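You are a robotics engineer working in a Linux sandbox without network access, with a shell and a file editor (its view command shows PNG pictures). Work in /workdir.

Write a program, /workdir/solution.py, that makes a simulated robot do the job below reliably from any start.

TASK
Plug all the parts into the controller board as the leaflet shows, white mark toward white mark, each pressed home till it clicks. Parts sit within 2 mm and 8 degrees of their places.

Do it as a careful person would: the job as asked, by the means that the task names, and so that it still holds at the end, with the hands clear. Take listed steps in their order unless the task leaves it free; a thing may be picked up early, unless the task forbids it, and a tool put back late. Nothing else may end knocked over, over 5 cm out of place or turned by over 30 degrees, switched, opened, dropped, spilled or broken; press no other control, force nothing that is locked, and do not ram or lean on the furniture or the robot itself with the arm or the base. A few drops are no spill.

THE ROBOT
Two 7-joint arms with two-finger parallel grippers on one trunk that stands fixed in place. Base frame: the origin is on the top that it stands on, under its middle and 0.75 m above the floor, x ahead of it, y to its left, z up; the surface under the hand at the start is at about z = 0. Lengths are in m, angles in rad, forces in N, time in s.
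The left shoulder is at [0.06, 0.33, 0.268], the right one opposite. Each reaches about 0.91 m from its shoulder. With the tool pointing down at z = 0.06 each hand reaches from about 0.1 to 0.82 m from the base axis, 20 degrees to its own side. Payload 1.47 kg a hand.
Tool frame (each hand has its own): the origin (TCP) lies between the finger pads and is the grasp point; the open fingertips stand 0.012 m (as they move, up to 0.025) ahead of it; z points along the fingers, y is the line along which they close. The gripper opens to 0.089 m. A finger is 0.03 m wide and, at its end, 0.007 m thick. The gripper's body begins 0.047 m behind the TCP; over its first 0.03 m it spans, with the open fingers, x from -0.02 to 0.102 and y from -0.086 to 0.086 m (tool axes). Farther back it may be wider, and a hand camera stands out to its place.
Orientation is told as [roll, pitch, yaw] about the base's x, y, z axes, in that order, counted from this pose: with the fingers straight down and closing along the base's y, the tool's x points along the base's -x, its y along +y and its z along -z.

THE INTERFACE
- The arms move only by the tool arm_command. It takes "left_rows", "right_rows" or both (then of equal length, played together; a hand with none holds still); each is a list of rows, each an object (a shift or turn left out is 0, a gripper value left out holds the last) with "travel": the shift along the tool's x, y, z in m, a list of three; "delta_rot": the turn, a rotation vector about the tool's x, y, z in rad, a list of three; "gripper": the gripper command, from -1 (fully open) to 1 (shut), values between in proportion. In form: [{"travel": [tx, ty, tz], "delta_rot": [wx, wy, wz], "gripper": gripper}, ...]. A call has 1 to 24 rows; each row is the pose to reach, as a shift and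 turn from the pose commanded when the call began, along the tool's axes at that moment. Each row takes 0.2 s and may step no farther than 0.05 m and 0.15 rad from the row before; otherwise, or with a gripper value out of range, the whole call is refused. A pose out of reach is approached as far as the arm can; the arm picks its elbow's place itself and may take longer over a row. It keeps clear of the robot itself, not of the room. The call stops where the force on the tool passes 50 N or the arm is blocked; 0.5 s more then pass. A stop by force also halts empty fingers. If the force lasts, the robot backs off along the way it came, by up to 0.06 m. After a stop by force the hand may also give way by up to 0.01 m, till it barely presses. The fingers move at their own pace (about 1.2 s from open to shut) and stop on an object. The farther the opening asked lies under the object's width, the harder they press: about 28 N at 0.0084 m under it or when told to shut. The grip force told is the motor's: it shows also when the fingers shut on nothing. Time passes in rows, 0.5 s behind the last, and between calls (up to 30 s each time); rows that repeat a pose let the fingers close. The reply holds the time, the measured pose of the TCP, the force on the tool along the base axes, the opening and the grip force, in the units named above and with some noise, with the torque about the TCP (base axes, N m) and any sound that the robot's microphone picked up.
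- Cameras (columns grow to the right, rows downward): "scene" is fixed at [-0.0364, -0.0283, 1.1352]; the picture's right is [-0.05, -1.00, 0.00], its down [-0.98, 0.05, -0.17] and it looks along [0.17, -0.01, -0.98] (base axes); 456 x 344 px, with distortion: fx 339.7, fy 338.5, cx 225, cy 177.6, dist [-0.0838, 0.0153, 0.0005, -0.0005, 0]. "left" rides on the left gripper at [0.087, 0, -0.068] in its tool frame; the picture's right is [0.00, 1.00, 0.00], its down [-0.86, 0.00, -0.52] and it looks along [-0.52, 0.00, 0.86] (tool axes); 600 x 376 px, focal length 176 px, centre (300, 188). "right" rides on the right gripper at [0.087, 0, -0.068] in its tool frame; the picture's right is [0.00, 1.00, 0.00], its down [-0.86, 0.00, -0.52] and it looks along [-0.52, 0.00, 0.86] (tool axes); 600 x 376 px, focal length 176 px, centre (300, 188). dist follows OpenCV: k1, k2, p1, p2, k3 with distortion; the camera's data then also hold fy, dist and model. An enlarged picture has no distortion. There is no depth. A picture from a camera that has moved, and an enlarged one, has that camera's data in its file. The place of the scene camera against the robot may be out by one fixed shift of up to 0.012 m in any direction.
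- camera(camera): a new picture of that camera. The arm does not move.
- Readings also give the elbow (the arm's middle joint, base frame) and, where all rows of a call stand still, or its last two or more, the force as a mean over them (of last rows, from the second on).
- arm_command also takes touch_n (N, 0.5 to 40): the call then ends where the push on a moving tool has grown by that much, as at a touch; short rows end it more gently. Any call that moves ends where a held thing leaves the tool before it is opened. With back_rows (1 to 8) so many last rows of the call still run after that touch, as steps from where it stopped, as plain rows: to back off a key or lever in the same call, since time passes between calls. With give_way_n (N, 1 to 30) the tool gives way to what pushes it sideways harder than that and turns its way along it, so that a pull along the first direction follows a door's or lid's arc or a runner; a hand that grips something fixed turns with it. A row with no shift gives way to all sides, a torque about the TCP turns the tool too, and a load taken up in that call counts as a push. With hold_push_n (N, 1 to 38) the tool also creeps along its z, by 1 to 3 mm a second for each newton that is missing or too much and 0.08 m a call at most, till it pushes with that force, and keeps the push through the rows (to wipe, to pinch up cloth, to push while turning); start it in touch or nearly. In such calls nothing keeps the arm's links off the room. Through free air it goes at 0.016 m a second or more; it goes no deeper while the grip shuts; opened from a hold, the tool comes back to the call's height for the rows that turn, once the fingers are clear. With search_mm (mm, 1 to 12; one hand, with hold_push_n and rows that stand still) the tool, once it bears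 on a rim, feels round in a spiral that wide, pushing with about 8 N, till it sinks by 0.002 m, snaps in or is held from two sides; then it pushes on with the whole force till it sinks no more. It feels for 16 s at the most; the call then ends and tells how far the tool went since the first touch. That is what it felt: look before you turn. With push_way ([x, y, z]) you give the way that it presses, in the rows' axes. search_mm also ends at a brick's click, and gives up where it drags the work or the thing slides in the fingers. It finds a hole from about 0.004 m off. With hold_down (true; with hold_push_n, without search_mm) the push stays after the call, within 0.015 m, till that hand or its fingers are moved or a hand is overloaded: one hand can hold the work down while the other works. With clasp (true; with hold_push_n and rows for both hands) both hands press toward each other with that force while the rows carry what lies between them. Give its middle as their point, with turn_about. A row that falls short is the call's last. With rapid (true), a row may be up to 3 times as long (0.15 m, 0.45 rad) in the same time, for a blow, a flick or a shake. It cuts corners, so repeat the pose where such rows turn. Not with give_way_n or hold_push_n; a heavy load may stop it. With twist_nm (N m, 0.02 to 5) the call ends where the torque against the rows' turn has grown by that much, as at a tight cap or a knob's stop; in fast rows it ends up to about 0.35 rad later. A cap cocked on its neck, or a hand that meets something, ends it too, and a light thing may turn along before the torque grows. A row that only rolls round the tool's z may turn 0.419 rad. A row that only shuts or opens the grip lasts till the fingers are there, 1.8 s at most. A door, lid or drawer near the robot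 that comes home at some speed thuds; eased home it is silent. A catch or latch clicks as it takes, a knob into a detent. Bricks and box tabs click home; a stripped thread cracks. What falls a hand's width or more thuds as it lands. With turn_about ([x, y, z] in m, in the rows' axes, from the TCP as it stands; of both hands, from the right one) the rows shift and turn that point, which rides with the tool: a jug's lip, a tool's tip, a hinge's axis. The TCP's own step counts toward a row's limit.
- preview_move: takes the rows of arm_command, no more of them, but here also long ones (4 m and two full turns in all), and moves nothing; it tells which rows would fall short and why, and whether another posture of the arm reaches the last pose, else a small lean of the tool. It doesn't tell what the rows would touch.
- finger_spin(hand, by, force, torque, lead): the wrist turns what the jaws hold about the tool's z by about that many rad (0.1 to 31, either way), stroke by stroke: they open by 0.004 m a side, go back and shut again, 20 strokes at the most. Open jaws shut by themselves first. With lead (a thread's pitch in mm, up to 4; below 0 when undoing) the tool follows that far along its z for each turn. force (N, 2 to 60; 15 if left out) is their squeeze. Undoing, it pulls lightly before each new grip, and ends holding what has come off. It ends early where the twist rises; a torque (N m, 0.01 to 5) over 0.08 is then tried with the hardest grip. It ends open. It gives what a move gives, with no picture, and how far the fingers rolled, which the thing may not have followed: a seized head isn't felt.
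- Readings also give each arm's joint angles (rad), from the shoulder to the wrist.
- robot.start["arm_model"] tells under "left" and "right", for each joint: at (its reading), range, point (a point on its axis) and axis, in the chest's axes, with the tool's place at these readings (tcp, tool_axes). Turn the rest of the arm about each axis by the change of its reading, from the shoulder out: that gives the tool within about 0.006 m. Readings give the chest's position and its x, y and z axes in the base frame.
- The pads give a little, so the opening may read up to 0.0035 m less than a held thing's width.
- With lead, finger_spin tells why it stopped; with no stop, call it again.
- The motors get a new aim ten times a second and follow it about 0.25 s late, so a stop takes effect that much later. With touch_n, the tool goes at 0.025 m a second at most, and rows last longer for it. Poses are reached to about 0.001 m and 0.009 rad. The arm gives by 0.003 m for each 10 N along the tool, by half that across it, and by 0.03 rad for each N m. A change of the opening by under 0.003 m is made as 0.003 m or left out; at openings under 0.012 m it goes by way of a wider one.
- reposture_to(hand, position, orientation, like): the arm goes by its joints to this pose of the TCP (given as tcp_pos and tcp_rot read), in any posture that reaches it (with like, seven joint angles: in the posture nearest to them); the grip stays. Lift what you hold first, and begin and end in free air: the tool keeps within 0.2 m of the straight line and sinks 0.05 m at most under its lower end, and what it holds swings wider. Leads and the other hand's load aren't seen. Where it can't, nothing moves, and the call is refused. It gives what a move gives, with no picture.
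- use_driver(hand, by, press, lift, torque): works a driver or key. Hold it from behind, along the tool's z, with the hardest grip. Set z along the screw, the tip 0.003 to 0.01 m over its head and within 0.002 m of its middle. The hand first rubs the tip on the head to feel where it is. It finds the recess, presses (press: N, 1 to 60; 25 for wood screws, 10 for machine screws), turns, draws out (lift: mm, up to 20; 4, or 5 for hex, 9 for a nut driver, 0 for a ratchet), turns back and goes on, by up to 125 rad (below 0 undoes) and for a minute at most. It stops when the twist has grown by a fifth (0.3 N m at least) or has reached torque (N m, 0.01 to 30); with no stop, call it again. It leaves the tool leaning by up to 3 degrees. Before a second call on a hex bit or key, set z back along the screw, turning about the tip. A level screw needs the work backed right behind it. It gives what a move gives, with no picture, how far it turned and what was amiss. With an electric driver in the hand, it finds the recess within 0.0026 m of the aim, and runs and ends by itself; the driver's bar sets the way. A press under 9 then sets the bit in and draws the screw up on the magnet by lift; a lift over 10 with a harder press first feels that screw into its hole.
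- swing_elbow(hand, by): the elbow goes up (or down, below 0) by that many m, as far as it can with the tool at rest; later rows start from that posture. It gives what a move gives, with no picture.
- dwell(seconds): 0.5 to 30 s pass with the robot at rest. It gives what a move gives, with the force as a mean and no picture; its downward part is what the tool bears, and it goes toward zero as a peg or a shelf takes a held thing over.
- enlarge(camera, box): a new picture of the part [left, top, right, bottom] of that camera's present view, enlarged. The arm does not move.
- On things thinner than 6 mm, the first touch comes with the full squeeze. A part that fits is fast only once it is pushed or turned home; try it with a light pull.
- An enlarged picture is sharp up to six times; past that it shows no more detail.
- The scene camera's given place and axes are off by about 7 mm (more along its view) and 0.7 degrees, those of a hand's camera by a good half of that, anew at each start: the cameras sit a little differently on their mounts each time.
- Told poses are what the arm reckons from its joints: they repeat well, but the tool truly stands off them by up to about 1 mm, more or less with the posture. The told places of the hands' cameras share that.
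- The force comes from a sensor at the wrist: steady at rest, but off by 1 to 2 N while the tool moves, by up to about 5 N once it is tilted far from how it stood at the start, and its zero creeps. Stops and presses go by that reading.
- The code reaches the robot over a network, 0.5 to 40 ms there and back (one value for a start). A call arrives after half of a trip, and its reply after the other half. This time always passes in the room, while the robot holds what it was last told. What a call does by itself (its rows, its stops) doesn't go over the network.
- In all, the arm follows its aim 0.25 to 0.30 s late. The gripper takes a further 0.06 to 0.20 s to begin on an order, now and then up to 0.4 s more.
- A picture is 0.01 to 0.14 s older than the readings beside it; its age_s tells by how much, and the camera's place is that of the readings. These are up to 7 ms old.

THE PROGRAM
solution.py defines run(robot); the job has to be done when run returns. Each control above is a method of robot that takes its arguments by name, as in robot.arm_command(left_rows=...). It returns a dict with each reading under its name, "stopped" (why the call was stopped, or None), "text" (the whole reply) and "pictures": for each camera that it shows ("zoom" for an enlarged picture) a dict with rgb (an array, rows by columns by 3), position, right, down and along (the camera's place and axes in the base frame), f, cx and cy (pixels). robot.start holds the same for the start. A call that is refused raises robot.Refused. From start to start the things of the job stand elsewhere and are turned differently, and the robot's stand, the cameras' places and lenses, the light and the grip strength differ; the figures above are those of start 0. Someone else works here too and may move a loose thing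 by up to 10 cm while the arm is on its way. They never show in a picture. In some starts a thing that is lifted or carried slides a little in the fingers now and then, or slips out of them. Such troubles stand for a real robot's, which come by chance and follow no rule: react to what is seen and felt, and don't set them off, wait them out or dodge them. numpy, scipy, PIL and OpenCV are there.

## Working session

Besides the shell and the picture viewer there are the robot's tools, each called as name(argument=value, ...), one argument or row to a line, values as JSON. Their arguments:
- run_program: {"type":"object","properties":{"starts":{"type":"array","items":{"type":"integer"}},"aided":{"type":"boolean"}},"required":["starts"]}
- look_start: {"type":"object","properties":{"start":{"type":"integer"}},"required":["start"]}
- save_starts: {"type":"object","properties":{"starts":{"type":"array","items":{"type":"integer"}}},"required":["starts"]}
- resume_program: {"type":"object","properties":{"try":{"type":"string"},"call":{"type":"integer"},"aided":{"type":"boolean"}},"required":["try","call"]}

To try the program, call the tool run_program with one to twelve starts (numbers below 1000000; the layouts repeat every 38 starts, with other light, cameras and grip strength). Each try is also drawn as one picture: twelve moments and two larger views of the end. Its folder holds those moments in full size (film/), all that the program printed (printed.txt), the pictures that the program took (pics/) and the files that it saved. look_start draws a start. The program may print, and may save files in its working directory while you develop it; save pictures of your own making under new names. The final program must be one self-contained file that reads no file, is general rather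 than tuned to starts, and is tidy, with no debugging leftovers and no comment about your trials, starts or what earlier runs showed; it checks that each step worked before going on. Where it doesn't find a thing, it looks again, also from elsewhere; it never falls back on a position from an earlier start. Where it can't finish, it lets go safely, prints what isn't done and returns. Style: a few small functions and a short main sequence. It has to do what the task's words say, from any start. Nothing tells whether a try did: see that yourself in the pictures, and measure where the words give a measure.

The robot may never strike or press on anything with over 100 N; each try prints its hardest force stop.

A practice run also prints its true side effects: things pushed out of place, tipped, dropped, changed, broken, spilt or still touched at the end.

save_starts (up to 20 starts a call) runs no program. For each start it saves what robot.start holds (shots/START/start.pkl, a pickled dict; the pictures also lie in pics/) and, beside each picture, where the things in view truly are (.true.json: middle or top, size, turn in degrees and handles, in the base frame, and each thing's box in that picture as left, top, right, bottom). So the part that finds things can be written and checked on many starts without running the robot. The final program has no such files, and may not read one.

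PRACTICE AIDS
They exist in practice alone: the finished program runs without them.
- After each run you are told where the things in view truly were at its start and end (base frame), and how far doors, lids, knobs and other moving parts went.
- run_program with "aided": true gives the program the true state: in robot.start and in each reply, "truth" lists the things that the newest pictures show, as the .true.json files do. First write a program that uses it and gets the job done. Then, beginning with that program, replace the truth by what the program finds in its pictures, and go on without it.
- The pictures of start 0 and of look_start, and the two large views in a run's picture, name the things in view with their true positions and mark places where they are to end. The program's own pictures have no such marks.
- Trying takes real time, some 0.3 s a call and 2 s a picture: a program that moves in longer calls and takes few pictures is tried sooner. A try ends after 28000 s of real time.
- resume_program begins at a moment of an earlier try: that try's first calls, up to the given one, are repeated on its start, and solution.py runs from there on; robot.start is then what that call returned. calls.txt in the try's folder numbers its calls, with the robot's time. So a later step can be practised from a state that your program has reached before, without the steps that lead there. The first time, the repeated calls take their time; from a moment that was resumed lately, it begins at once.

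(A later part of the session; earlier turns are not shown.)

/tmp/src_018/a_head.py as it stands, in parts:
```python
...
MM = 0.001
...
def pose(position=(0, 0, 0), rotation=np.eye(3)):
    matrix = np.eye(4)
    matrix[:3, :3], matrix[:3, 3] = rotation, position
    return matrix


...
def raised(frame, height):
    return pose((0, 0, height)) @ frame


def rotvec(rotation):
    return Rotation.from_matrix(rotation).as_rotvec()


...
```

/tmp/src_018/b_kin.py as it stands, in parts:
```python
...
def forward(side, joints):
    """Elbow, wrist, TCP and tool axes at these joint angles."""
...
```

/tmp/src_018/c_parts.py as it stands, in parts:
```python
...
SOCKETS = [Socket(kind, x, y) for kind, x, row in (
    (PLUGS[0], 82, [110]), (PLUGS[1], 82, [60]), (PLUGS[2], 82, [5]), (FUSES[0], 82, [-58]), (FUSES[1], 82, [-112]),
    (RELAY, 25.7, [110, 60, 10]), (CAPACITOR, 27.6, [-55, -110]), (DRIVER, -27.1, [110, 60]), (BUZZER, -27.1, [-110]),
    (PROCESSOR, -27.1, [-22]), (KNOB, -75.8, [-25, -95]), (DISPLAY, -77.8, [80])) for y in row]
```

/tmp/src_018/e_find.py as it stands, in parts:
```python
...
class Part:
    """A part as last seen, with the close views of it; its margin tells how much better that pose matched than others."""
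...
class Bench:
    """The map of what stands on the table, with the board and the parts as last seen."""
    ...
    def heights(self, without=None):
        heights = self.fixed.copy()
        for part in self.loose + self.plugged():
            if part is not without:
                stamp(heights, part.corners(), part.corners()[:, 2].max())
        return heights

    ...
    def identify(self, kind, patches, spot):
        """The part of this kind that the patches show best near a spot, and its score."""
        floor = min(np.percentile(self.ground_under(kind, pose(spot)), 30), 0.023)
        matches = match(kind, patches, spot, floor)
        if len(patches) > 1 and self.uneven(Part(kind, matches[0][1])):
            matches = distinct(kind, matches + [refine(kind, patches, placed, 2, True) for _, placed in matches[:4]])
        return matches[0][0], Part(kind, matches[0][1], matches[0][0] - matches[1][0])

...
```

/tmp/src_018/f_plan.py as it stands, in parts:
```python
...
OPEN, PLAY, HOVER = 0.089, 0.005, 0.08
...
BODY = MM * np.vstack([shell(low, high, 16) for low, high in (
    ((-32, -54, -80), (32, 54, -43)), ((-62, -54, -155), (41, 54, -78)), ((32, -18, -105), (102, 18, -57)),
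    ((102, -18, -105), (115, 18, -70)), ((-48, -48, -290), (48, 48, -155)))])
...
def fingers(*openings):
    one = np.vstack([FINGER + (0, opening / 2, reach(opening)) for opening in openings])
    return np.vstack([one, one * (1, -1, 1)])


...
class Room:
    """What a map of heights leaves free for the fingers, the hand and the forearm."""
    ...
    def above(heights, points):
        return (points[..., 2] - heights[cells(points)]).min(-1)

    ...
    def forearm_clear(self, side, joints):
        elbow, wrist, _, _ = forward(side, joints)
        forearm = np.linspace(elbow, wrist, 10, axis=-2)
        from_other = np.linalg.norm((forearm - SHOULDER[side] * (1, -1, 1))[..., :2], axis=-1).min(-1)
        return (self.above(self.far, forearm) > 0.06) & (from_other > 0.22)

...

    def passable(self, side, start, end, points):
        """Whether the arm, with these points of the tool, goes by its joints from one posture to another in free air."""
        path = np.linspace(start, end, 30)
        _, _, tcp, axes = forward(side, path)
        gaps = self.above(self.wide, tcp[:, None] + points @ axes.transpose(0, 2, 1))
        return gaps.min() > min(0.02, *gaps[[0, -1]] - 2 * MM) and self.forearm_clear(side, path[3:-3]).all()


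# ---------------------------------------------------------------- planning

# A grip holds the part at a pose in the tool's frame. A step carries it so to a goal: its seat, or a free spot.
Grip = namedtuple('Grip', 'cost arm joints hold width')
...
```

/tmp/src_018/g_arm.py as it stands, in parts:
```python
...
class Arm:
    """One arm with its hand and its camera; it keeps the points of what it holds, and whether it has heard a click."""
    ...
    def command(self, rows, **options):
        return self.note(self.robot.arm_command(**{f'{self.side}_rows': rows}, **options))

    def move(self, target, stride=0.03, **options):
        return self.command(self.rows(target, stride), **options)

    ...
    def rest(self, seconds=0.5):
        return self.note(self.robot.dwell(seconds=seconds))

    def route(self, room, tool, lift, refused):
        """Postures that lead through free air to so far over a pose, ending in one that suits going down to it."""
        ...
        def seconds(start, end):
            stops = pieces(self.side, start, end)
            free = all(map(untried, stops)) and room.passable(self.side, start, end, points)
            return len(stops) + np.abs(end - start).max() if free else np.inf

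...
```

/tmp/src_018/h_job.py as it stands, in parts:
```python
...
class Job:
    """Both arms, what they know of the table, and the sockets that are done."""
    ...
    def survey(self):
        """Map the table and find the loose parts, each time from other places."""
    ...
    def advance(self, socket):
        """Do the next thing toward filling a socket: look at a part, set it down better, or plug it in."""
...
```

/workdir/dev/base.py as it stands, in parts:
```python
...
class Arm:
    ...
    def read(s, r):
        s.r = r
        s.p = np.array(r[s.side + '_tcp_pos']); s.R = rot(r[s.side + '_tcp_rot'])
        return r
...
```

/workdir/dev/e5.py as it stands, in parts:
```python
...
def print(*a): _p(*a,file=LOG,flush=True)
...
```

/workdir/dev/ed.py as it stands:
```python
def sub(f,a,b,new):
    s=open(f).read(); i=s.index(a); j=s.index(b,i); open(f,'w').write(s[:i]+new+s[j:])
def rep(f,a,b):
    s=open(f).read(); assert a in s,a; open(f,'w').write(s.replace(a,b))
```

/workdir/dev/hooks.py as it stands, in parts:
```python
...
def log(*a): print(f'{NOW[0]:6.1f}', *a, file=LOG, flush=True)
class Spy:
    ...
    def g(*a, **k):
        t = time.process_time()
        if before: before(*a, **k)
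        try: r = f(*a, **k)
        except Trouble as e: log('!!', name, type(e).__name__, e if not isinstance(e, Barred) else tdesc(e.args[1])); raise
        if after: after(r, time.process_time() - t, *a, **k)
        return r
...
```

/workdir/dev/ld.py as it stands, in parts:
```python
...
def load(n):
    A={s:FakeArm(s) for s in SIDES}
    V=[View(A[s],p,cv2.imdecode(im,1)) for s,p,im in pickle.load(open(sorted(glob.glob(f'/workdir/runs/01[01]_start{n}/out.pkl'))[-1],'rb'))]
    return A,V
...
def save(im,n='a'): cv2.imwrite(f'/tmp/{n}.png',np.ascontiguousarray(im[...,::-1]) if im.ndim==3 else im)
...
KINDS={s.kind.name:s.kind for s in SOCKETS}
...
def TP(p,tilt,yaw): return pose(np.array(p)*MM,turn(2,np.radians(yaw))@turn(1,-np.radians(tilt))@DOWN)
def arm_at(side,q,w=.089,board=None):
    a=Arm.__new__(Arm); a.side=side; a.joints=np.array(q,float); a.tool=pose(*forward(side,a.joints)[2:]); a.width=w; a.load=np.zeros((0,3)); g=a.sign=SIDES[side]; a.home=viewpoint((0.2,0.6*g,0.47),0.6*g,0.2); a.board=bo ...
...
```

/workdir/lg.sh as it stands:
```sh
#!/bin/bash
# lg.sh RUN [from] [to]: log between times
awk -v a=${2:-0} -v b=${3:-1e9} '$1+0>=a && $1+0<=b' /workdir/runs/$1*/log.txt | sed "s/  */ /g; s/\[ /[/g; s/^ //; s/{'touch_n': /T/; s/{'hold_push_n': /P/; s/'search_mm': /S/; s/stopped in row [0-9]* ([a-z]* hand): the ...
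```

```bash
cd /workdir && cat dev/ld.py && ls runs/018_start14/ | grep -v "^v[0-9]" | tr '\n' ' '; W=200 ./lg.sh 018_start14 3600 3672 | tail -22; W=200 ./lg.sh 018_start2 1060 1100 | tail -12
```

```text
import glob,pickle,sys,json,time
for f in sorted(glob.glob('/workdir/src/[a-h]_*.py')): exec(compile(open(f).read(),f,'exec'))
np.set_printoptions(precision=2,suppress=True,linewidth=170)
class FakeArm:
    def __init__(s,side): s.side,s.mount,s.board=side,np.eye(4),None; s.joints=np.array([0,0,0,2,0,1.2,0.])
    def hovers(s,t): return False
    def parked(s): return False
def load(n):
    A={s:FakeArm(s) for s in SIDES}
    V=[View(A[s],p,cv2.imdecode(im,1)) for s,p,im in pickle.load(open(sorted(glob.glob(f'/workdir/runs/01[01]_start{n}/out.pkl'))[-1],'rb'))]
    return A,V
def truth(n):
    T={}
    for c in ['scene','left','right']:
        for t in json.load(open(f'/workdir/shots/{n}/pics/000_{c}.true.json'))['things']: T[(t['name'],tuple(t['centre']))]=t
    return list(T.values())
def save(im,n='a'): cv2.imwrite(f'/tmp/{n}.png',np.ascontiguousarray(im[...,::-1]) if im.ndim==3 else im)
def cal(n,pr=False):
    A,V=load(n)
    for k,s in enumerate(SIDES):
        W=V[5*k:5*k+5]; b=find_board(W[0],find_marks(W[0],.2)); c=0; A[s].board=calibrate(A[s],W,raised(b,BOARD_TOP-b[2,3]))
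        if pr:
            M=[match_marks(v,find_marks(v,.08),A[s].board) for v in W]
            print(n,s,c,[len(m[1]) for m in M],np.array([np.abs(mark_errors([m],A[s].board)).mean()*.2 for m in M if len(m[1])]),A[s].mount[:3,3]*1000,rotvec(A[s].mount[:3,:3])*1000,A[s].board[:2,3]*1000,round(np.degrees(rotvec(A[s].board[:3,:3])[2]),2))
    return A,[V[i] for i in (0,4,5,9)]
def warp(v,P):
    uv=v.project(P).astype('f4'); return cv2.remap(v.rgb,uv[...,0],uv[...,1],cv2.INTER_LINEAR)
NAMES={'plug-in relay':RELAY,'smoothing capacitor':CAPACITOR,'two-way terminal plug':PLUGS[0],'three-way terminal plug':PLUGS[1],'four-way terminal plug':PLUGS[2],'yellow plug-in fuse':FUSES[0],'red plug-in fuse':FUSES[1],'motor driver module':DRIVER,'processor module':PROCESSOR,'plug-in buzzer':BUZZER,'display module':DISPLAY,'orange pointer knob':KNOB}
def desc(p):
    T=p.pose; up=T[2,2]>.7; d=T[:3,0] if up else T[:3,2]
    return f"{p.kind.name[:9]:9} {(p.middle()*1e3).round(1)} tilt {np.degrees(np.arccos(np.clip(T[2,2],-1,1))):.0f} dir {np.degrees(np.arctan2(d[1],d[0])):.0f} up {'xyz'[np.abs(T[2,:3]).argmax()]} m {p.margin:.0f}"
def overlay(v,p,r=.04,g=.0004):
    m=p.middle(); P=Patch(v,m,g,r); im=v.sample(sheet(P.corner,P.shape,g)).copy(); c=np.zeros(P.shape,'u1'); d,w=P.draw(p.kind,p.pose); c[w[1:]]=d
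    e=(c!=np.roll(c,1,0))|(c!=np.roll(c,1,1)); im[e]=im[e]//2+(127,0,127); return im[::-1,::-1]
KINDS={s.kind.name:s.kind for s in SOCKETS}
def bench(run,i=0):
    f=sorted(glob.glob(f'/workdir/runs/{run}'+('' if run[-1]=='/' else '*/')+'bench*.pkl'),key=lambda f:int(f.split('bench')[1][:-4]))[i]
    ground,level,B,P,*S=pickle.load(open(f,'rb')); b=Bench(ground,level,B,[SOCKETS[i] for i in sum(S,[])]); b.loose=[Part(KINDS[k],T) for k,T in P]; return b
def TP(p,tilt,yaw): return pose(np.array(p)*MM,turn(2,np.radians(yaw))@turn(1,-np.radians(tilt))@DOWN)
def arm_at(side,q,w=.089,board=None):
    a=Arm.__new__(Arm); a.side=side; a.joints=np.array(q,float); a.tool=pose(*forward(side,a.joints)[2:]); a.width=w; a.load=np.zeros((0,3)); g=a.sign=SIDES[side]; a.home=viewpoint((0.2,0.6*g,0.47),0.6*g,0.2); a.board=board; return a
def views(pat):
    out=[]
    for f in sorted(glob.glob('/workdir/runs/'+pat)):
        for side,mount,cast,board,told,focal,centre,im in pickle.load(open(f,'rb')):
            v=View.__new__(View); v.arm=FakeArm(side); v.arm.mount,v.arm.cast,v.arm.board=mount,cast,board; v.told,v.focal,v.centre,v.rgb=told,focal,centre,cv2.imdecode(im,1); out.append(v)
    return out
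def getbench(n):
    if glob.glob(f'/workdir/runs/017_start{n}/bench*'): return bench(f'017_start{n}/')
    ground,level,B,P=pickle.load(open(f'/tmp/bench{n}.pkl','rb')); b=Bench(ground,level,B,[]); b.loose=[Part(list(NAMES.values())[k],T) for k,T in P]; return b
def compare(n,b,tol=3):
    T=[t for t in truth(n%38) if t['name'] in NAMES]; seen=set()
    for p in b.loose:
        t=min(T,key=lambda t:np.linalg.norm(t['centre']-p.middle())); e=(p.middle()-t['centre'])*1e3
        if np.linalg.norm(e)<20: seen.add(id(t))
        if np.linalg.norm(e)<20 and (NAMES[t['name']] is not p.kind or np.linalg.norm(e)>tol): print(' ',n,desc(p),'|',t['name'],e.round(1),t['yaw'],t['tilt'])
    for t in T:
        if id(t) not in seen and not any(np.linalg.norm(np.subtract(t['centre'],u['centre']))<.01 for u in T if id(u) in seen): print(' ',n,'MISSED',t['name'],t['centre'],t['yaw'],t['tilt'])
bench1009.pkl bench1115.pkl bench1660.pkl bench1910.pkl bench2169.pkl bench2403.pkl bench2514.pkl bench2622.pkl bench2880.pkl bench3255.pkl bench3511.pkl bench3590.pkl bench3641.pkl bench3695.pkl bench3753.pkl bench3804.pkl bench3857.pkl bench3958.pkl bench4116.pkl bench4163.pkl bench4229.pkl bench4365.pkl bench441.pkl bench4412.pkl bench4833.pkl bench50.pkl bench5029.pkl bench5335.pkl bench5533.pkl bench5624.pkl bench5666.pkl bench5735.pkl bench651.pkl bench900.pkl calls.txt film film.png log.txt pics printed.txt solution.py survey1009.pkl survey1115.pkl survey1660.pkl survey1910.pkl survey2169.pkl survey2403.pkl survey2514.pkl survey2622.pkl survey2880.pkl survey3255.pkl survey3511.pkl survey3590.pkl survey3641.pkl survey3695.pkl survey3753.pkl survey3804.pkl survey3857.pkl survey3958.pkl survey4116.pkl survey4163.pkl survey4229.pkl survey4365.pkl survey441.pkl survey4412.pkl survey4833.pkl survey50.pkl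 survey5029.pkl survey5335.pkl survey5533.pkl survey5624.pkl survey5666.pkl survey5735.pkl survey651.pkl survey900.pkl 3612.4 #2312 rep r [258.3 -640.8 386.3] F [1. 0.4 1.1] w 88.3 [-0.8 -0.2 -0.1 1.8 -0.1 1.8 2.8] stops so far: 2, the hardest at 80 N
3615.7 #2313 rep l [246.9 686.2 -32.3] F [1.7 0.2 0. ] w 88.8 [-1.6 0.6 0.7 2.3 -1.1 0.9 0.8]* stopped (left hand): the force on the tool passed its limit at 74 N (the readings are from after the stop
3615.7 !! advance Lost stopped (left hand): the force on the tool passed its limit at 74 N (the readings are from after the stop)
3619.5 #2314 rep l [438.1 474.3 152.2] F [1.1 0.7 -0.2] w 88.3 [-0.6 0.2 0.5 2.1 -0.4 1.3 -0.9] stops so far: 3, the hardest at 80 N
3622.1 #2315 rep l [309.6 79.6 357.7] F [1. 0.4 -0.4] w 88.3 [0.3 -0.2 0.3 1.9 0.2 1.8 -2.5] stops so far: 3, the hardest at 80 N
3626.4 #2330 rep l [309.9 279.6 358.1] F [0.5 0.4 -0.3] w 88.3 [0.8 -0.5 -0.4 2.1 -0.1 1.9 -2.8] stops so far: 3, the hardest at 80 N
3629.8 #2345 rep l [259.1 640.7 386.2] F [0.9 0.3 -0.3] w 88.3 [1.1 -1.2 -0.9 1.6 -0.9 2.3 -2.6] stops so far: 3, the hardest at 80 N
3636.7 #2346 rep r [310.5 -119.8 357.7] F [0.8 0.5 0.9] w 88.8 [0.5 -0.3 0.1 1.9 0.2 1.8 -2.6] stops so far: 3, the hardest at 80 N
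3640.3 #2361 rep r [310.2 -320.5 357.3] F [0.8 0.7 1.5] w 88.3 [0.9 -0.6 -0.6 2.1 -0.2 1.9 -2.7] stops so far: 3, the hardest at 80 N
3641.5 SEEK 16s 7 board [327.1 -20.3 17. ]
3641.5 PLAN 3.0s motor driver left c 11.2 w 16.0 ([426.9 353.7 33.1] tilt -56 yaw 158) -> spot ([415.8 334.8 38.6] tilt 38 yaw -142)
3664.1 #2376 rep r [258.5 -640.5 386. ] F [1.3 0.7 1.1] w 88.3 [1.1 -1.2 -0.9 1.6 -0.9 2.3 -2.6] stops so far: 3, the hardest at 80 N
3666.8 #2377 rep l [327.3 678.5 436.1] F [1. 2.1 0.2] w 88.3 [-0.3 -0.2 -0.1 2. -1.1 1.6 -1. ] stops so far: 3, the hardest at 80 N
3669.0 #2378 rep l [234.9 701.5 4.4] F [1.2 0.1 2.1] w 88.8 [-1.3 0.5 0.5 2.3 -1.3 1.1 0.2]* stopped (left hand): the force on the tool passed its limit at 201 N (the readings are from after the stop)
3669.0 !! advance Lost stopped (left hand): the force on the tool passed its limit at 201 N (the readings are from after the stop)
3671.7 #2379 rep l [460.2 505.6 162.3] F [1.1 0.8 0.2] w 88.3 [-0.4 0.3 0.3 1.9 -0.6 1.4 -1.2] stops so far: 4, the hardest at 201 N
1082.2 #601 rep l [402.9 434.8 114.3] F [0. -0.3 0. ] w 88.4 [-0.3 -0.2 0. 2.6 0. 0.7 -1.3] stops so far: 3
1083.2 INSPECT v31 0.4s True relay [399.9 440.1 21.7] tilt 0 dir 31 up z m 217 q [1.7] TRUE plug-in rela err [0.9 -0.9 -0.3] yaw -59.0 tilt 0
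1083.2 PLAN 0.6s relay left c -0.4 w 28.0 ([399.9 440.1 33.9] tilt -0 yaw 121) -> SEAT ([355. 230. 49.9] tilt -0 yaw 90)
1083.2 TAKE relay
1085.8 #605 l [400.4 440. 114.1] F [0. -0.3 -0.3] w 38.0 stops so far: 3
1089.6 #606 l [399.4 440.5 33.2] F [0.1 -0.2 0. ] w 38.0 T7} stops so far: 3
1090.7 #607 l [400.3 440.5 33.4] F [0. -0.1 0. ] w 28.1 stops so far: 3
1091.9 #608 l [399.2 440.2 114.5] F [0.1 0.3 -0.1] w 28.1 stops so far: 3
1093.8 #609 rep l [354.6 229.5 129.6] F [0. -0.3 -0.5] w 28.1 [0.3 -0.4 0. 2.7 0. 0.8 -1.2] stops so far: 3
1094.8 SIGHT v32 (3, array([1.7, -0.7, 0. ])) TRUE plug-in rela err [0.1 -0.4 0.1] yaw -90.0 tilt 0
1094.8 HOME [356.7 229.4 49.4]
1098.3 #613 l [356.3 229.9 57. ] F [0.1 -0.3 -0.4] w 28.1 T5} stops so far: 3
```

```bash
cd /workdir && cat > /tmp/t.py <<'EOF'
exec(open('/workdir/dev/ld.py').read())
ground,level,B,P,S=pickle.load(open('runs/018_start14/bench3641.pkl','rb')); b=Bench(ground,level,B,[SOCKETS[i] for i in S]); b.loose=[Part(KINDS[k],T) for k,T in P]
room=Room(b.heights())
a=arm_at('left',[1.1,-1.2,-.9,1.6,-.9,2.3,-2.6])
tool=TP([426.9,353.7,33.1],-56,158)
st=a.route(room,tool,HOVER,[])
pts=np.vstack([BODY,fingers(.089)])
q0=a.joints
for q in st:
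    path=np.linspace(q0,q,30); _,_,tcp,axes=forward('left',path); g=room.above(room.wide,tcp[:,None]+pts@axes.transpose(0,2,1))
    print(q, tcp[-1]*1e3, 'minz',tcp[:,2].min()*1e3,'gaps',(g[::3]*1e3).round(), g[-1]*1e3); q0=q
print(forward('left',np.array([-1.3,0.5,0.5,2.3,-1.3,1.1,0.2]))[2])
print(forward('left',np.array([-.3,-.2,-.1,2,-1.1,1.6,-1]))[2])
save(np.uint8(np.clip(b.heights()*2500,0,255))[::-1,::-1][::2,::2])
EOF
timeout 300 python /tmp/t.py; grep -n "^2378\b\|^2377\b" runs/018_start14/calls.txt | cut -c1-400
```

```text
[-0.29 -0.25 -0.07  2.01 -1.13  1.59 -1.03] [334.   676.78 454.17] minz 377.90881182208636 gaps [359. 405. 439. 468. 492. 510. 503. 481. 450. 411.] 380.6200385227946
[-1.68  0.7   0.76  2.42 -1.36  0.89  0.55] [239.88 616.72 -80.72] minz -80.71772595524568 gaps [381. 329. 272. 212. 151.  94.  42. -13. -61. -95.] -109.39117833418666
[-2.39  1.01  1.56  2.86 -1.98  0.07  0.6 ] [426.9 353.7 173.1] minz -82.10655689846853 gaps [-109. -105.  -93.  -74.  -52.  -30.    6.   43.   83.  117.] 148.9018930645999
[-2.29  1.31  1.26  2.84 -2.27  0.28  0.55] [426.9 353.7 113.1] minz 113.10000000000014 gaps [149. 144. 138. 133. 127. 121. 114. 107. 101.  94.] 88.90189306460009
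[0.23 0.71 0.  ]
[0.33 0.69 0.43]
2377:2377 3690.4 s dwell
2378:2378 3690.4 s camera
```

```bash
cd /workdir && cat > dev/x4.py <<'EOF'


# probe of the sockets
RAW = {}
_note = Arm.note
def note(self, reply):
    RAW.update(reply); return _note(self, reply)
Arm.note = note
def show(arm, tool, tag):
    s = arm.side
    log('  X', tag, (arm.tool - tool)[:3, 3] * 1e3, 'F', np.array(RAW[s + '_force']), 'Tq', np.array(RAW[s + '_ft_torque']) * 1e3, 'rot', rotvec(arm.tool[:3, :3] @ tool[:3, :3].T) * 1e3, RAW['stopped'] and RAW['stopped'][-150:])
def peck(arm, tool, depth, x, y):
    t = pose((x * MM, y * MM, 0)) @ tool
    arm.move(raised(t, depth + 0.002)); arm.move(raised(t, -0.003), 0.0015, touch_n=4); show(arm, tool, f'peck {x} {y}')
    r = (arm.tool - tool)[:3, 3] * 1e3
    arm.move(raised(arm.tool, (depth + 0.002) - r[2] * MM))
    return r
def insert(self, tool, depth):
    self.move(raised(tool, depth + 0.004), touch_n=5); self.rest()
    R = [peck(self, tool, depth, x, y) for x, y in ((0, 0), (-1, 0), (0, -1), (1, 0), (0, 1), (-1, -1), (1, -1), (1, 1), (-1, 1))]
    b = min(R, key=lambda r: r[2])
    R += [peck(self, tool, depth, b[0] + x, b[1] + y) for x, y in ((.5, 0), (1.5, 0), (-.5, 0), (-1.5, 0), (0, .5), (0, 1.5), (0, -.5), (0, -1.5))]
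    b = np.mean([r for r in R if r[2] < b[2] + .6], axis=0)
    for _ in range(3):
        t = pose((b[0] * MM, b[1] * MM, 0)) @ tool
        self.move(raised(t, depth + 0.002)); self.move(raised(t, -0.003), 0.0015, touch_n=4); show(self, tool, 'in')
        if (self.tool - tool)[2, 3] * 1e3 < b[2] + .8: break
    way = (-self.tool[2, :3]).tolist()
    self.command([{}] * 6, hold_push_n=10, push_way=way); show(self, tool, 'P10'); log(RAW['text'])
    self.rest(); show(self, tool, 'rest')
    try:
        self.command([{}] * 8, hold_push_n=15, push_way=way, give_way_n=1); show(self, tool, 'P15 give'); log(RAW['text'][:200])
        self.rest(); show(self, tool, 'rest')
    except self.robot.Refused as e: log(e)
    for force in (15, 15, 27, 27):
        if self.clicked: break
        F = np.array(RAW[self.side + '_force']) * (1, 1, 0)
        self.command([{'travel': (self.tool[:3, :3].T @ F * 0.00015).tolist()}] * 6, hold_push_n=force, push_way=way); show(self, tool, f'P{force} comp')
    self.rest(); show(self, tool, 'rest')
    return True
Arm.insert = insert
def run(robot):
    job = Job(Spy(robot))
    for i in (5, 8, 16, 3):
        try:
            job.stale and job.survey()
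            for _ in range(8):
                job.advance(SOCKETS[i])
                if any(a.clicked for a in job.arms): break
        except Trouble as e: log('trouble', e)
        for a in job.arms: a.clicked = False
        job.seated.append(SOCKETS[i])
EOF
python - <<'EOF'
import sys; sys.path.insert(0,'/workdir/dev')
from ed import *
f='/workdir/src/f_plan.py'
sub(f,"    def passable(","\n\n# ---------------------------------------------------------------- planning",'''    def passable(self, side, start, end, points, tight):
        """Whether the arm, with these points of the tool, goes by its joints from one posture to another in free air.

        Close to the tight postures it need only be getting clear.
        """
        path = np.vstack([tight, np.linspace(start, end, 30)])
        _, _, tcp, axes = forward(side, path)
        gaps, count = self.above(self.wide, tcp[:, None] + points @ axes.transpose(0, 2, 1)), len(tight)
        needed = (gaps[:count] - 2 * MM + 0.2 * np.linalg.norm(tcp[:, None] - tcp[:count], axis=2)).min(1, initial=0.025)
        return (gaps > needed).all() and self.forearm_clear(side, path[count + 3:-3]).all()
''')
rep('/workdir/src/g_arm.py',"room.passable(self.side, start, end, points)","room.passable(self.side, start, end, points, [self.joints, goal])")
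rep('/workdir/src/e_find.py',"Part(kind, matches[0][1], matches[0][0] - matches[1][0])","Part(kind, matches[0][1], matches[0][0] - max((score for score, _ in matches[1:]), default=0))")
EOF
cat dev/ed.py; sed -n '/def passable/,/^Grip/p' src/f_plan.py; timeout 300 python /tmp/t.py; ./mk.sh dev/hooks.py dev/x4.py
```

```text
def sub(f,a,b,new):
    s=open(f).read(); i=s.index(a); j=s.index(b,i); open(f,'w').write(s[:i]+new+s[j:])
def rep(f,a,b):
    s=open(f).read(); assert a in s,a; open(f,'w').write(s.replace(a,b))
    def passable(self, side, start, end, points, tight):
        """Whether the arm, with these points of the tool, goes by its joints from one posture to another in free air.

        Close to the tight postures it need only be getting clear.
        """
        path = np.vstack([tight, np.linspace(start, end, 30)])
        _, _, tcp, axes = forward(side, path)
        gaps, count = self.above(self.wide, tcp[:, None] + points @ axes.transpose(0, 2, 1)), len(tight)
        needed = (gaps[:count] - 2 * MM + 0.2 * np.linalg.norm(tcp[:, None] - tcp[:count], axis=2)).min(1, initial=0.025)
        return (gaps > needed).all() and self.forearm_clear(side, path[count + 3:-3]).all()


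# ---------------------------------------------------------------- planning

# A grip holds the part at a pose in the tool's frame. A step carries it so to a goal: its seat, or a free spot.
Grip = namedtuple('Grip', 'cost arm joints hold width')
1460 solution.pyTraceback (most recent call last):
  File "/tmp/t.py", line 6, in <module>
    st=a.route(room,tool,HOVER,[])
  File "/workdir/src/g_arm.py", line 97, in route
    raise Barred(self, tool)
Barred: (<__main__.Arm object at 0x7f9e54a530e0>, array([[ 0.52, -0.37,  0.77,  0.43],
       [-0.21, -0.93, -0.31,  0.35],
       [ 0.83,  0.  , -0.56,  0.03],
       [ 0.  ,  0.  ,  0.  ,  1.  ]]))
```

run_program(
  starts=[2,3],
  aided=true,
)

```text
start 2: the program ran to its end; ended at 628 s after 482 calls; force stops 0; side effects: none; picture: runs/019_start2/film.png
truly, at the start (base frame, m): plug-in relay middle [0.394, 0.023, 0.016], turned -114.0 degrees; plug-in relay middle [0.309, 0.03, 0.016], turned 115.0 degrees; plug-in relay middle [0.373, -0.551, 0.016], turned 25.0 degrees; smoothing capacitor middle [0.376, -0.401, 0.016], turned 120.0 degrees; smoothing capacitor middle [0.282, -0.479, 0.016], turned -9.0 degrees; two-way terminal plug middle [0.454, 0.216, 0.013], turned 155.0 degrees; three-way terminal plug middle [0.052, 0.106, 0.008], turned -20.0 degrees; four-way terminal plug middle [0.478, -0.618, 0.008], turned -41.0 degrees; yellow plug-in fuse middle [0.33, -0.395, 0.021], turned -90.0 degrees; red plug-in fuse middle [0.217, -0.562, 0.01], turned -119.0 degrees; motor driver module middle [0.25, 0.133, 0.013], turned 1.0 degrees; motor driver module middle [0.248, 0.217, 0.013], turned 136.0 degrees; processor module middle [0.236, -0.429, 0.013], turned -173.0 degrees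; plug-in buzzer middle [0.352, -0.495, 0.015], turned -2.0 degrees; display module middle [0.221, 0.071, 0.014], turned -92.0 degrees; orange pointer knob middle [0.156, -0.469, 0.009], turned 89.0 degrees
truly, at the end (base frame, m): plug-in relay middle [0.394, 0.023, 0.016], turned -114.0 degrees; plug-in relay middle [0.309, 0.03, 0.016], turned 114.0 degrees; plug-in relay middle [0.356, -0.07, 0.038], turned -90.0 degrees; smoothing capacitor middle [0.374, -0.397, 0.016], turned 120.0 degrees; smoothing capacitor middle [0.358, -0.235, 0.038], turned -90.0 degrees; two-way terminal plug middle [0.454, 0.216, 0.013], turned 155.0 degrees; three-way terminal plug middle [0.052, 0.106, 0.008], turned -20.0 degrees; four-way terminal plug middle [0.478, -0.618, 0.008], turned -41.0 degrees; yellow plug-in fuse middle [0.413, -0.238, 0.036], turned -89.0 degrees; red plug-in fuse middle [0.218, -0.562, 0.01], turned -119.0 degrees; motor driver module middle [0.251, 0.133, 0.013], turned 1.0 degrees; motor driver module middle [0.248, 0.218, 0.013], turned 136.0 degrees; processor module middle [0.236, -0.429, 0.013], turned -173.0 degrees; plug-in buzzer middle [0.352, -0.495, 0.015], turned -2.0 degrees; display module middle [0.252, -0.1, 0.03], turned -90.0 degrees; orange pointer knob middle [0.156, -0.469, 0.009], turned 89.0 degrees

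start 3: the program ran to its end; ended at 587 s after 435 calls; force stops 0; side effects: none; picture: runs/019_start3/film.png
truly, at the start (base frame, m): plug-in relay middle [0.438, 0.333, 0.016], turned -134.0 degrees; plug-in relay middle [0.262, 0.313, 0.016], turned -116.0 degrees; plug-in relay middle [0.379, -0.28, 0.016], turned 176.0 degrees; smoothing capacitor middle [0.387, -0.1, 0.016], turned -150.0 degrees; smoothing capacitor middle [0.264, -0.349, 0.011], turned 180.0 degrees; two-way terminal plug middle [0.435, 0.513, 0.013], turned 42.0 degrees; three-way terminal plug middle [0.229, 0.523, 0.013], turned 83.0 degrees; four-way terminal plug middle [0.371, -0.189, 0.013], turned 131.0 degrees; yellow plug-in fuse middle [0.442, -0.114, 0.01], turned 102.0 degrees; red plug-in fuse middle [0.098, -0.191, 0.005], turned -137.0 degrees; motor driver module middle [0.34, 0.511, 0.013], turned -80.0 degrees; motor driver module middle [0.271, 0.557, 0.008], turned -23.0 degrees; processor module middle [0.148, -0.014, 0.008], turned 97.0 degrees; plug-in buzzer middle [0.291, -0.171, 0.015], turned -67.0 degrees; orange pointer knob middle [0.231, -0.156, 0.014], turned -27.0 degrees; orange pointer knob middle [0.32, 0.375, 0.014], turned 124.0 degrees
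truly, at the end (base frame, m): plug-in relay middle [0.438, 0.334, 0.016], turned -134.0 degrees; plug-in relay middle [0.262, 0.313, 0.016], turned -116.0 degrees; plug-in relay middle [0.357, 0.23, 0.038], turned -90.0 degrees; smoothing capacitor middle [0.359, 0.065, 0.038], turned -91.0 degrees; smoothing capacitor middle [0.264, -0.349, 0.011], turned 180.0 degrees; two-way terminal plug middle [0.435, 0.514, 0.013], turned 42.0 degrees; three-way terminal plug middle [0.229, 0.524, 0.013], turned 83.0 degrees; four-way terminal plug middle [0.372, -0.188, 0.013], turned 131.0 degrees; yellow plug-in fuse middle [0.413, 0.062, 0.036], turned 89.0 degrees; red plug-in fuse middle [0.098, -0.191, 0.005], turned -137.0 degrees; motor driver module middle [0.34, 0.511, 0.013], turned -80.0 degrees; motor driver module middle [0.271, 0.557, 0.008], turned -23.0 degrees; processor module middle [0.148, -0.014, 0.008], turned 97.0 degrees; plug-in buzzer middle [0.291, -0.171, 0.015], turned -67.0 degrees; display module middle [0.117, 0.237, 0.009], turned -143.0 degrees; orange pointer knob middle [0.231, -0.156, 0.014], turned -27.0 degrees
```

```bash
cd /workdir; f() { grep "  X \|TAKE\|SIGHT\|snap\|trouble" runs/019_start$1/log.txt | sed "s/  */ /g; s/\[ /[/g; s/^ *[0-9.]* //; s/^X //; s/ orce on the tool.*//; s/stopped in row.*/T/; s/\]\s[a-z( ]*hand.*/] T/; s/\] [^FTr].*/] T/; s/\. / /g; s/\.\]/]/g" | cut -c1-130; }; f 2; grep -A16 " X P10" runs/019_start2/log.txt | head -30 | cut -c1-220
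```

```text
TAKE relay
TAKE relay
SIGHT v3 (9, array([-0.3, 0.7, 0 ])) TRUE plug-in rela err [-0.7 0.4 -0.1] T
peck 0 0 [-0 0.1 3.4] F [-0.2 0.1 0.2] Tq [-10 -10 0] rot [2 0 1.2] row 4 (right hand): the force on the tool changed by as much a
peck -1 0 [-0.6 -0.1 1.4] F [-0.2 -0.2 0.4] Tq [-20 -10 0] rot [2 0 1.2] row 6 (right hand): the force on the tool changed by as m
peck 0 -1 [-0.3 -0.8 1.4] F [0 0.2 0.4] Tq [-60 -10 10] rot [2 0 0.2] row 5 (right hand): the force on the tool changed by as much
peck 1 0 [0.4 0.4 3.8] F [-0.2 0.2 0 ] Tq [0 0 10] rot [2 0 0.2] row 4 (right hand): the force on the tool changed by as much as w
peck 0 1 [0.4 0.4 3.9] F [-0.2 0 0.1] Tq [-20 -10 -10] rot [2 2 0.2] row 4 (right hand): the force on the tool changed by as much 
peck -1 -1 [-0.7 -0.6 1.6] F [0.4 0.6 0.3] Tq [-30 -20 0] rot [2 2 -2.8] row 6 (right hand): the force on the tool changed by as m
peck 1 -1 [0.6 -0.7 4.1] F [-0.6 -0.1 0.1] Tq [-30 20 20] rot [2 3 -2.8] row 3 (right hand): the force on the tool changed by as m
peck 1 1 [0.7 0.4 4 ] F [-0.5 -0.2 0.2] Tq [-10 -20 20] rot [-2 2 1.2] row 3 (right hand): the force on the tool changed by as muc
peck -1 1 [-0.1 0.5 4 ] F [0 -0.2 -0.2] Tq [-40 10 20] rot [7 4 -7.8] row 4 (right hand): the force on the tool changed by as much
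peck -0.1317565094716704 -0.07613948137581705 [-0.6 -0.3 1.7] F [-0.3 -0.3 0.5] Tq [-30 10 10] rot [-2 -0 1.2] row 6 (right hand):
peck 0.8682434905283296 -0.07613948137581705 [0.3 0.3 3.7] F [-0.5 -0.2 0.1] Tq [-10 30 10] rot [-2 2 1.2] row 4 (right hand): the
peck -1.1317565094716704 -0.07613948137581705 [-1 -0.6 1.3] F [0 -0.2 0.5] Tq [-20 20 10] rot [2 -2 1.2] row 6 (right hand): the f
peck -2.1317565094716704 -0.07613948137581705 [-0.7 -0.6 1.2] F [0.6 0 0.5] Tq [-40 -40 -10] rot [2 -0 -5.8] row 6 (right hand): t
peck -0.6317565094716704 0.42386051862418295 [-0.1 0.3 3.1] F [0 -0.3 -0.4] Tq [-60 -10 10] rot [-5 2 2.2] row 5 (right hand): the
peck -0.6317565094716704 1.423860518624183 [0.2 1.1 4.4] F [0.4 -0.5 0 ] Tq [-10 20 20] rot [-0 2 -0.8] row 4 (right hand): the fo
peck -0.6317565094716704 -0.576139481375817 [-0.5 -0.8 1.2] F [-0.1 0.2 0.6] Tq [-10 0 10] rot [0 2 -2.8] row 6 (right hand): the 
peck -0.6317565094716704 -1.576139481375817 [-0.5 -0.7 1.2] F [-0.1 0.7 0.6] Tq [-10 -10 30] rot [-0 2 -0.8] row 6 (right hand): t
in [-0.9 -0.2 1.2] F [0.1 -0.2 0.5] Tq [-10 -20 20] rot [0 2 -2.8] row 7 (right hand): the force on the tool changed by as much as
P10 [-0.9 -0.2 1.2] F [-3.7 -3.4 10.6] Tq [-40 60 0] rot [0 0 -2.8] T
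rest [-0.9 -0.2 1.2] F [-3.7 -3.3 10.7] Tq [-50 60 -10] rot [0 2 -2.8] T
P15 give [-0.8 -0.1 1.2] F [-1.1 0.1 13.8] Tq [70 120 -60] rot [0 0 4.2] T
rest [-0.8 -0.1 1.2] F [-1.2 -0.1 13.8] Tq [90 90 -60] rot [0 0 4.2] T
P15 comp [-0.8 -0.1 1.2] F [-0.2 -0.5 15.6] Tq [50 150 -50] rot [0 0 4.2] T
P15 comp [-0.8 -0.1 1.2] F [0.8 0.3 13 ] Tq [60 120 -30] rot [0 0 4.2] T
P27 comp [-0.8 -0.1 1.2] F [-3.8 -4 26 ] Tq [0 240 -30] rot [0 0 6.2] T
P27 comp [-0.7 0 1.2] F [-3.9 -4.2 26.1] Tq [20 240 -20] rot [0 0 6.2] T
rest [-0.7 0 1.2] F [-3.9 -4 26.1] Tq [0 230 -20] rot [0 0 6.2] T
#203 arm r [355.9 -68.9 79 ] F [-13.9 -11.9 38.2] T
TAKE capacitor
TAKE capacitor
SIGHT v7 (3, array([0.1, -0.1, 0 ])) TRUE smoothing ca err [0.2 0.1 -0.3] T
peck 0 0 [0.4 0.2 0.9] F [-0.2 -0.5 0.7] Tq [40 -40 0] rot [-0.9 -0.5 2.2] row 7 (right hand): the force on the tool changed by as
peck -1 0 [-0.2 -0.2 3.6] F [-0.1 -0.3 -0.1] Tq [20 -50 0] rot [-0.9 -0.5 2.2] row 4 (right hand): the force on the tool changed b
peck 0 -1 [0.4 -0.9 3.5] F [-0.4 0.3 0.1] Tq [50 -60 -20] rot [-0.1 -0 -1.8] row 4 (right hand): the force on the tool changed by 
peck 1 0 [0.8 -0.2 3.2] F [-0.5 -0.2 -0.4] Tq [30 -50 10] rot [-1.8 -1 -1.8] row 5 (right hand): the force on the tool changed by 
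peck 0 1 [0.7 0.9 3.5] F [-0.7 -1 0 ] Tq [20 -10 20] rot [-1.8 -1 -1.8] row 5 (right hand): the force on the tool changed by as mu
peck -1 -1 [-0 -0.5 3.4] F [0 -0.1 0.3] Tq [20 -50 -10] rot [-0.9 -2.7 -2.4] row 4 (right hand): the force on the tool changed by 
peck 1 -1 [2.1 -1.2 4.3] F [-0.4 -0.2 0.2] Tq [40 -40 0] rot [-1.6 6.7 5.6] row 4 (right hand): the force on the tool changed by a
peck 1 1 [0.9 0.7 3.6] F [-0.4 -0.5 0.1] Tq [30 -80 0] rot [-0.9 -2.7 -2.4] row 4 (right hand): the force on the tool changed by a
peck -1 1 [0.1 0.2 0.6] F [0.5 -2.9 0.3] Tq [-50 -90 10] rot [-0.2 -7.7 -0.1] row 6 (right hand): the force on the tool changed by
peck 0.5784371696122554 0.20959928748651158 [0.4 0 0.6] F [-0.2 -0.4 0.6] Tq [30 -30 10] rot [-2.7 0.6 -1.1] row 6 (right hand): t
peck 1.5784371696122554 0.20959928748651158 [1.9 0 3.8] F [-0.3 -0.6 0 ] Tq [40 -50 0] rot [10 -7.2 10.1] row 4 (right hand): the 
peck -0.42156283038774456 0.20959928748651158 [0.1 0.4 0.6] F [0 -0.5 0.5] Tq [30 -60 10] rot [-5.9 4.2 -4.4] row 6 (right hand): 
peck -1.4215628303877446 0.20959928748651158 [-0.1 0 1.9] F [1 0 -0.1] Tq [20 -80 0] rot [4 -3.1 3.5] row 6 (right hand): the forc
peck 0.07843716961225544 0.7095992874865116 [0.6 0.3 0.5] F [-0.3 -0.5 1.2] Tq [40 -60 10] rot [-5.9 4.2 -4.4] row 7 (right hand):
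peck 0.07843716961225544 1.7095992874865116 [0.4 1.7 4 ] F [0 -0.7 0.1] Tq [50 -40 10] rot [4 -3.1 3.5] row 4 (right hand): the fo
peck 0.07843716961225544 -0.2904007125134884 [0.2 0 0.5] F [-0.1 -0.3 0.1] Tq [30 -10 -10] rot [-5 2.6 -5.1] row 6 (right hand): t
peck 0.07843716961225544 -1.2904007125134884 [1 -1 3.8] F [-0.2 -0.2 -0.1] Tq [40 -20 10] rot [4 -3.1 3.5] row 4 (right hand): the
in [0.5 0.5 0.5] F [-0.2 -0.5 0.8] Tq [60 -40 10] rot [-5 2.6 -5.1] row 6 (right hand): the force on the tool changed by as much a
P10 [1 0 0.3] F [-1.6 -0.1 8.3] Tq [180 40 20] rot [-1.9 3.2 -4.4] T
rest [1 0 0.3] F [-1.7 -0.1 8.2] Tq [170 0 20] rot [-3.7 2.2 -3.4] T
#290 arm r [365 -246.3 52.8] F [0.2 -0.1 11.7] T
P15 give [0.3 0.1 -0.8] F [0.2 -0.1 11.7] Tq [120 100 10] rot [3.1 -1.5 -0.8] T
rest [0.3 0.1 -0.8] F [0 -0.2 11.7] Tq [140 100 -30] rot [4 -3.1 -3.5] T
rest [0.3 0 -0.8] F [0 -0.1 11.6] Tq [130 90 -30] rot [4 -3.1 -3.5] T
TAKE display
SIGHT v9 (8, array([0 , 0.2, 0 ])) TRUE display modu err [-1.2 -0.1 -0.3] T
peck 0 0 [0.3 -0.1 4.2] F [-0.2 -0.1 0.1] Tq [-20 40 30] rot [-7 0 1.4] row 4 (right hand): the force on the tool changed by as mu
peck -1 0 [-0.8 -0.3 3.1] F [0.3 -0.1 -0.2] Tq [-50 50 30] rot [-4 5 -1.6] row 4 (right hand): the force on the tool changed by as
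peck 0 -1 [-0.7 -0.7 3.2] F [0 0.4 0.1] Tq [-30 60 0] rot [0 -3 5.4] row 4 (right hand): the force on the tool changed by as much 
peck 1 0 [1.1 -0.1 5.1] F [0 0 0.3] Tq [-30 50 20] rot [-0 -4 -3.6] row 3 (right hand): the force on the tool changed by as much a
peck 0 1 [0.1 0.7 3.7] F [-0.1 -0.1 0.1] Tq [-50 20 10] rot [-2 5 4.4] row 3 (right hand): the force on the tool changed by as muc
peck -1 -1 [-1.1 -0.8 2.4] F [0.3 0.3 -0.3] Tq [-50 20 20] rot [-0 -4 -3.6] row 5 (right hand): the force on the tool changed by a
peck 1 -1 [0.3 -1.1 4.2] F [0 0.2 0.4] Tq [-80 30 20] rot [-2 4 6.4] row 3 (right hand): the force on the tool changed by as much 
peck 1 1 [0.3 0.7 4.2] F [0.1 0.2 0.1] Tq [-50 50 10] rot [3 -0 1.4] row 4 (right hand): the force on the tool changed by as much 
peck -1 1 [-1.2 0.4 4.1] F [0.2 0 0.4] Tq [-50 10 40] rot [-3 -2 -7.6] row 3 (right hand): the force on the tool changed by as muc
peck -0.594499956637407 -0.7506411306686667 [-0.9 -0.6 0.9] F [0.3 0.2 0.2] Tq [-40 20 20] rot [3 -0 1.4] row 5 (right hand): the 
peck 0.40550004336259304 -0.7506411306686667 [-0.2 -0.4 3.4] F [-0.6 -0.2 0.6] Tq [-70 60 0] rot [-3 7 3.4] row 4 (right hand): th
peck -1.594499956637407 -0.7506411306686667 [-1.4 -0.8 0.6] F [0.9 1.2 -0.1] Tq [-50 10 40] rot [-0 -2 -0.6] row 5 (right hand): t
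peck -2.594499956637407 -0.7506411306686667 [-1.1 -0.4 2 ] F [1.2 0.5 -0.5] Tq [-50 10 30] rot [-2 5 -0.6] row 6 (right hand): the
peck -1.094499956637407 -0.25064113066866667 [-1.2 0 0.8] F [0.3 -0.1 1 ] Tq [-40 50 20] rot [-0 -2 -0.6] row 6 (right hand): the 
peck -1.094499956637407 0.7493588693313333 [-1.4 0.3 3.5] F [0.4 -0.3 0.3] Tq [0 40 30] rot [-2 5 -0.6] row 4 (right hand): the fo
peck -1.094499956637407 -1.2506411306686667 [-1 -0.8 2.5] F [0.1 0.1 -0.2] Tq [-20 10 30] rot [-0 -4 -0.6] row 4 (right hand): the
peck -1.094499956637407 -2.250641130668667 [0 -1.5 3.8] F [-0.1 2.1 1 ] Tq [10 40 40] rot [0 5 -0.6] row 4 (right hand): the force
in [-1 -0.2 0.7] F [0.4 0 0 ] Tq [-30 50 20] rot [-0 -4 0.4] row 6 (right hand): the force on the tool changed by as much as was a
P10 [-0.8 0 0.4] F [-1.9 -2.9 9 ] Tq [-110 190 60] rot [-2 0 -0.6] T
rest [-0.8 0 0.4] F [-1.8 -2.7 8.9] Tq [-130 190 60] rot [-2 0 -0.6] T
P15 give [-1 -0.2 0.3] F [0 -1.4 15.6] Tq [-180 220 20] rot [2 -5 -0.6] T
rest [-1 -0.2 0.3] F [-0.1 -1.3 15.5] Tq [-190 200 20] rot [2 -5 -0.6] T
P15 comp [-0.9 -0.4 0.3] F [-0.8 0.4 14.8] Tq [-140 230 50] rot [3 -5 -0.6] T
P15 comp [-0.9 -0.4 0.3] F [-0.7 0.4 14.8] Tq [-140 240 50] rot [3 -5 -0.6] T
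#368 arm r [251.1 -99.3 48.2] F [-3.4 -5.3 27.3] T
P27 comp [-1.1 -0.3 -1 ] F [-3.4 -5.3 27.3] Tq [-310 200 60] rot [-0 -7 -0.6] T
rest [-1.1 -0.3 -1 ] F [-3.5 -5.2 27.1] Tq [-330 160 60] rot [-0 -9 -0.6] T
TAKE yellow fuse
TAKE yellow fuse
SIGHT v17 (5, array([1.3, -0.1, 0 ])) TRUE yellow plug- err [1.8 -0.5 2.8] T
peck 0 0 [0.1 -0.6 7.4] F [0.2 -1.2 -0.3] Tq [20 20 10] rot [1.7 1.6 -3.9] row 5 (left hand): the force on the tool changed by as 
peck -1 0 [-0.2 0 8.6] F [0.8 -0.9 0.4] Tq [30 10 30] rot [0 -3.4 4.1] row 2 (left hand): the force on the tool changed by as much
peck 0 -1 [-0.1 -1 7.4] F [-0.4 1.5 -0.3] Tq [150 70 80] rot [7.8 -2.4 6.6] row 4 (left hand): the force on the tool changed by as
peck 1 0 [1.3 -0.2 7.5] F [0.4 -0.5 0.9] Tq [80 10 50] rot [-6.1 5.6 0.6] row 5 (left hand): the force on the tool changed by as m
peck 0 1 [-0.4 0.4 7.3] F [0.1 -1.4 0.9] Tq [20 20 0] rot [0 -1.4 -0.9] row 4 (left hand): the force on the tool changed by as muc
peck -1 -1 [-0.1 0.3 7.3] F [0 -0.3 -0.4] Tq [70 30 40] rot [10.4 3.6 5.1] row 4 (left hand): the force on the tool changed by as 
peck 1 -1 [1.1 -0.3 8.7] F [-0.1 1.1 0 ] Tq [40 20 20] rot [-4.3 -5.4 -5.4] row 4 (left hand): the force on the tool changed by as
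peck 1 1 [0.8 -0.7 5.9] F [1.5 -3.4 -0.3] Tq [-30 -20 -20] rot [-1.7 -3.4 -5.9] row 5 (left hand): the force on the tool changed b
peck -1 1 [-0.2 0.2 6 ] F [1.4 -3.2 -0.1] Tq [20 -40 30] rot [0 -1.4 -0.9] row 6 (left hand): the force on the tool changed by as 
peck 1.301112870741305 -0.6540251416512488 [1 0.1 7.4] F [0 -0.8 0.2] Tq [80 -40 30] rot [7.8 -0.4 6.6] row 6 (left hand): the for
peck 2.301112870741305 -0.6540251416512488 [1.1 -0.1 6.7] F [-1.7 1.8 0 ] Tq [160 100 70] rot [2.6 3.6 -1.4] row 4 (left hand): th
peck 0.3011128707413051 -0.6540251416512488 [1.5 -0.5 8.6] F [-0.8 1.9 1 ] Tq [150 60 80] rot [1.7 0.6 0.1] row 3 (left hand): the
peck -0.6988871292586949 -0.6540251416512488 [0.2 -1.6 6.2] F [0.9 -1 0.6] Tq [70 -20 30] rot [-6.1 -1.4 -1.4] row 5 (left hand): 
peck 0.8011128707413051 -0.1540251416512488 [0.2 -0.2 7 ] F [0.3 -0.7 0.6] Tq [50 40 40] rot [0 -7.4 -0.9] row 5 (left hand): the 
peck 0.8011128707413051 0.8459748583487512 [0.6 0 6.8] F [0.5 -1.1 0.3] Tq [0 50 10] rot [-1.7 1.6 -0.9] row 6 (left hand): the fo
peck 0.8011128707413051 -1.1540251416512488 [-0.4 -1 7 ] F [-0.3 0.3 0.5] Tq [50 20 20] rot [-0 1.6 0.1] row 4 (left hand): the fo
peck 0.8011128707413051 -2.154025141651249 [1 -1.7 9.5] F [0.4 -0.8 0.7] Tq [60 100 50] rot [-4.3 -2.4 -1.4] row 3 (left hand): th
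in [1.2 -1.3 8.1] F [0.3 -0.2 -0.3] Tq [20 10 30] rot [-7.8 -3.4 -2.4] row 3 (left hand): the force on the tool changed by as much
in [0.1 -1.5 7.1] F [0.6 -0.6 1.1] Tq [50 30 30] rot [1.7 -1.4 -1.9] row 5 (left hand): the force on the tool changed by as much a
in [-0.1 -1.1 6.2] F [0.4 -1.3 -0.9] Tq [-10 0 0] rot [-2.6 -3.4 -2.4] row 6 (left hand): the force on the tool changed by as much
P10 [0.1 -1.3 5.8] F [-2.6 3.6 10 ] Tq [190 -40 120] rot [-7.8 -1.5 10.6] T
rest [0.1 -1.3 5.8] F [-2.6 3.5 9.9] Tq [210 -70 130] rot [-7.8 -1.5 10.6] T
P15 give [-0.9 -0.6 3.8] F [-1.2 0.5 13.6] Tq [130 -170 110] rot [-17.1 -19.5 0.9] T
rest [-0.9 -0.6 3.8] F [-1.3 0.7 13.8] Tq [120 -160 90] rot [-17.1 -19.5 0.9] T
P15 comp [-0.9 -0.5 3.7] F [-1.5 1.5 15.9] Tq [170 -200 90] rot [-17 -21.5 0.9] T
P15 comp [-0.9 -0.5 3.7] F [-0.9 0.6 14.4] Tq [140 -190 100] rot [-17 -21.5 0.9] T
#479 arm l [390.3 -237.8 60.9] F [-3 5.5 23.6] T
P27 comp [0.4 -0.4 -4 ] F [-3 5.5 23.6] Tq [180 -360 200] rot [-17.7 -29.6 7.3] T
rest [0.5 -0.4 -4 ] F [-2.8 5.2 23.2] Tq [210 -360 210] rot [-17.7 -29.6 5.3] T
 202.5   X P10 [-0.9 -0.2  1.2] F [-3.7 -3.4 10.6] Tq [-40.  60.   0.] rot [ 0.   0.  -2.8] None
 202.5 time_s: 202.5
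left_tcp_pos: [0.2596, 0.6405, 0.3857]
left_tcp_rot: [0.002, 0.199, 0.599]
left_force: [0.3, -0.2, 0.0]
left_mean force: [0.25, -0.23, 0.03]
left_ft_torque: [0.02, 0.02, -0.02]
left_grip_width: 0.0888
left_grip_force: 0.0
left_joint angles: [-0.803, -0.19, -0.127, 1.763, -0.091, 1.754, 2.806]
left_elbow: [0.0522, 0.332, 0.566]
right_tcp_pos: [0.3544, -0.0693, 0.0517]
right_tcp_rot: [0.0, 0.0, -0.002]
right_force: [-3.7, -3.4, 10.6]
right_mean force: [-3.36, -3.08, 9.6]
right_ft_torque: [-0.04, 0.06, 0.0]
right_grip_width: 0.0216
--
 346.9   X P10 [1.  0.  0.3] F [-1.6 -0.1  8.3] Tq [180.  40.  20.] rot [-1.9  3.2 -4.4] None
 346.9 time_s: 346.9
left_tcp_pos: [0.2596, 0.6405, 0.3857]
left_tcp_rot: [0.002, 0.199, 0.599]
left_force: [0.2, -0.5, 0.7]
left_mean force: [0.12, -0.56, 0.61]
left_ft_torque: [0.08, -0.01, -0.01]
left_grip_width: 0.0888
left_grip_force: 0.1
left_joint angles: [-0.803, -0.19, -0.129, 1.763, -0.091, 1.754, 2.806]
left_elbow: [0.052, 0.3321, 0.5661]
right_tcp_pos: [0.3657, -0.2464, 0.0539]
```

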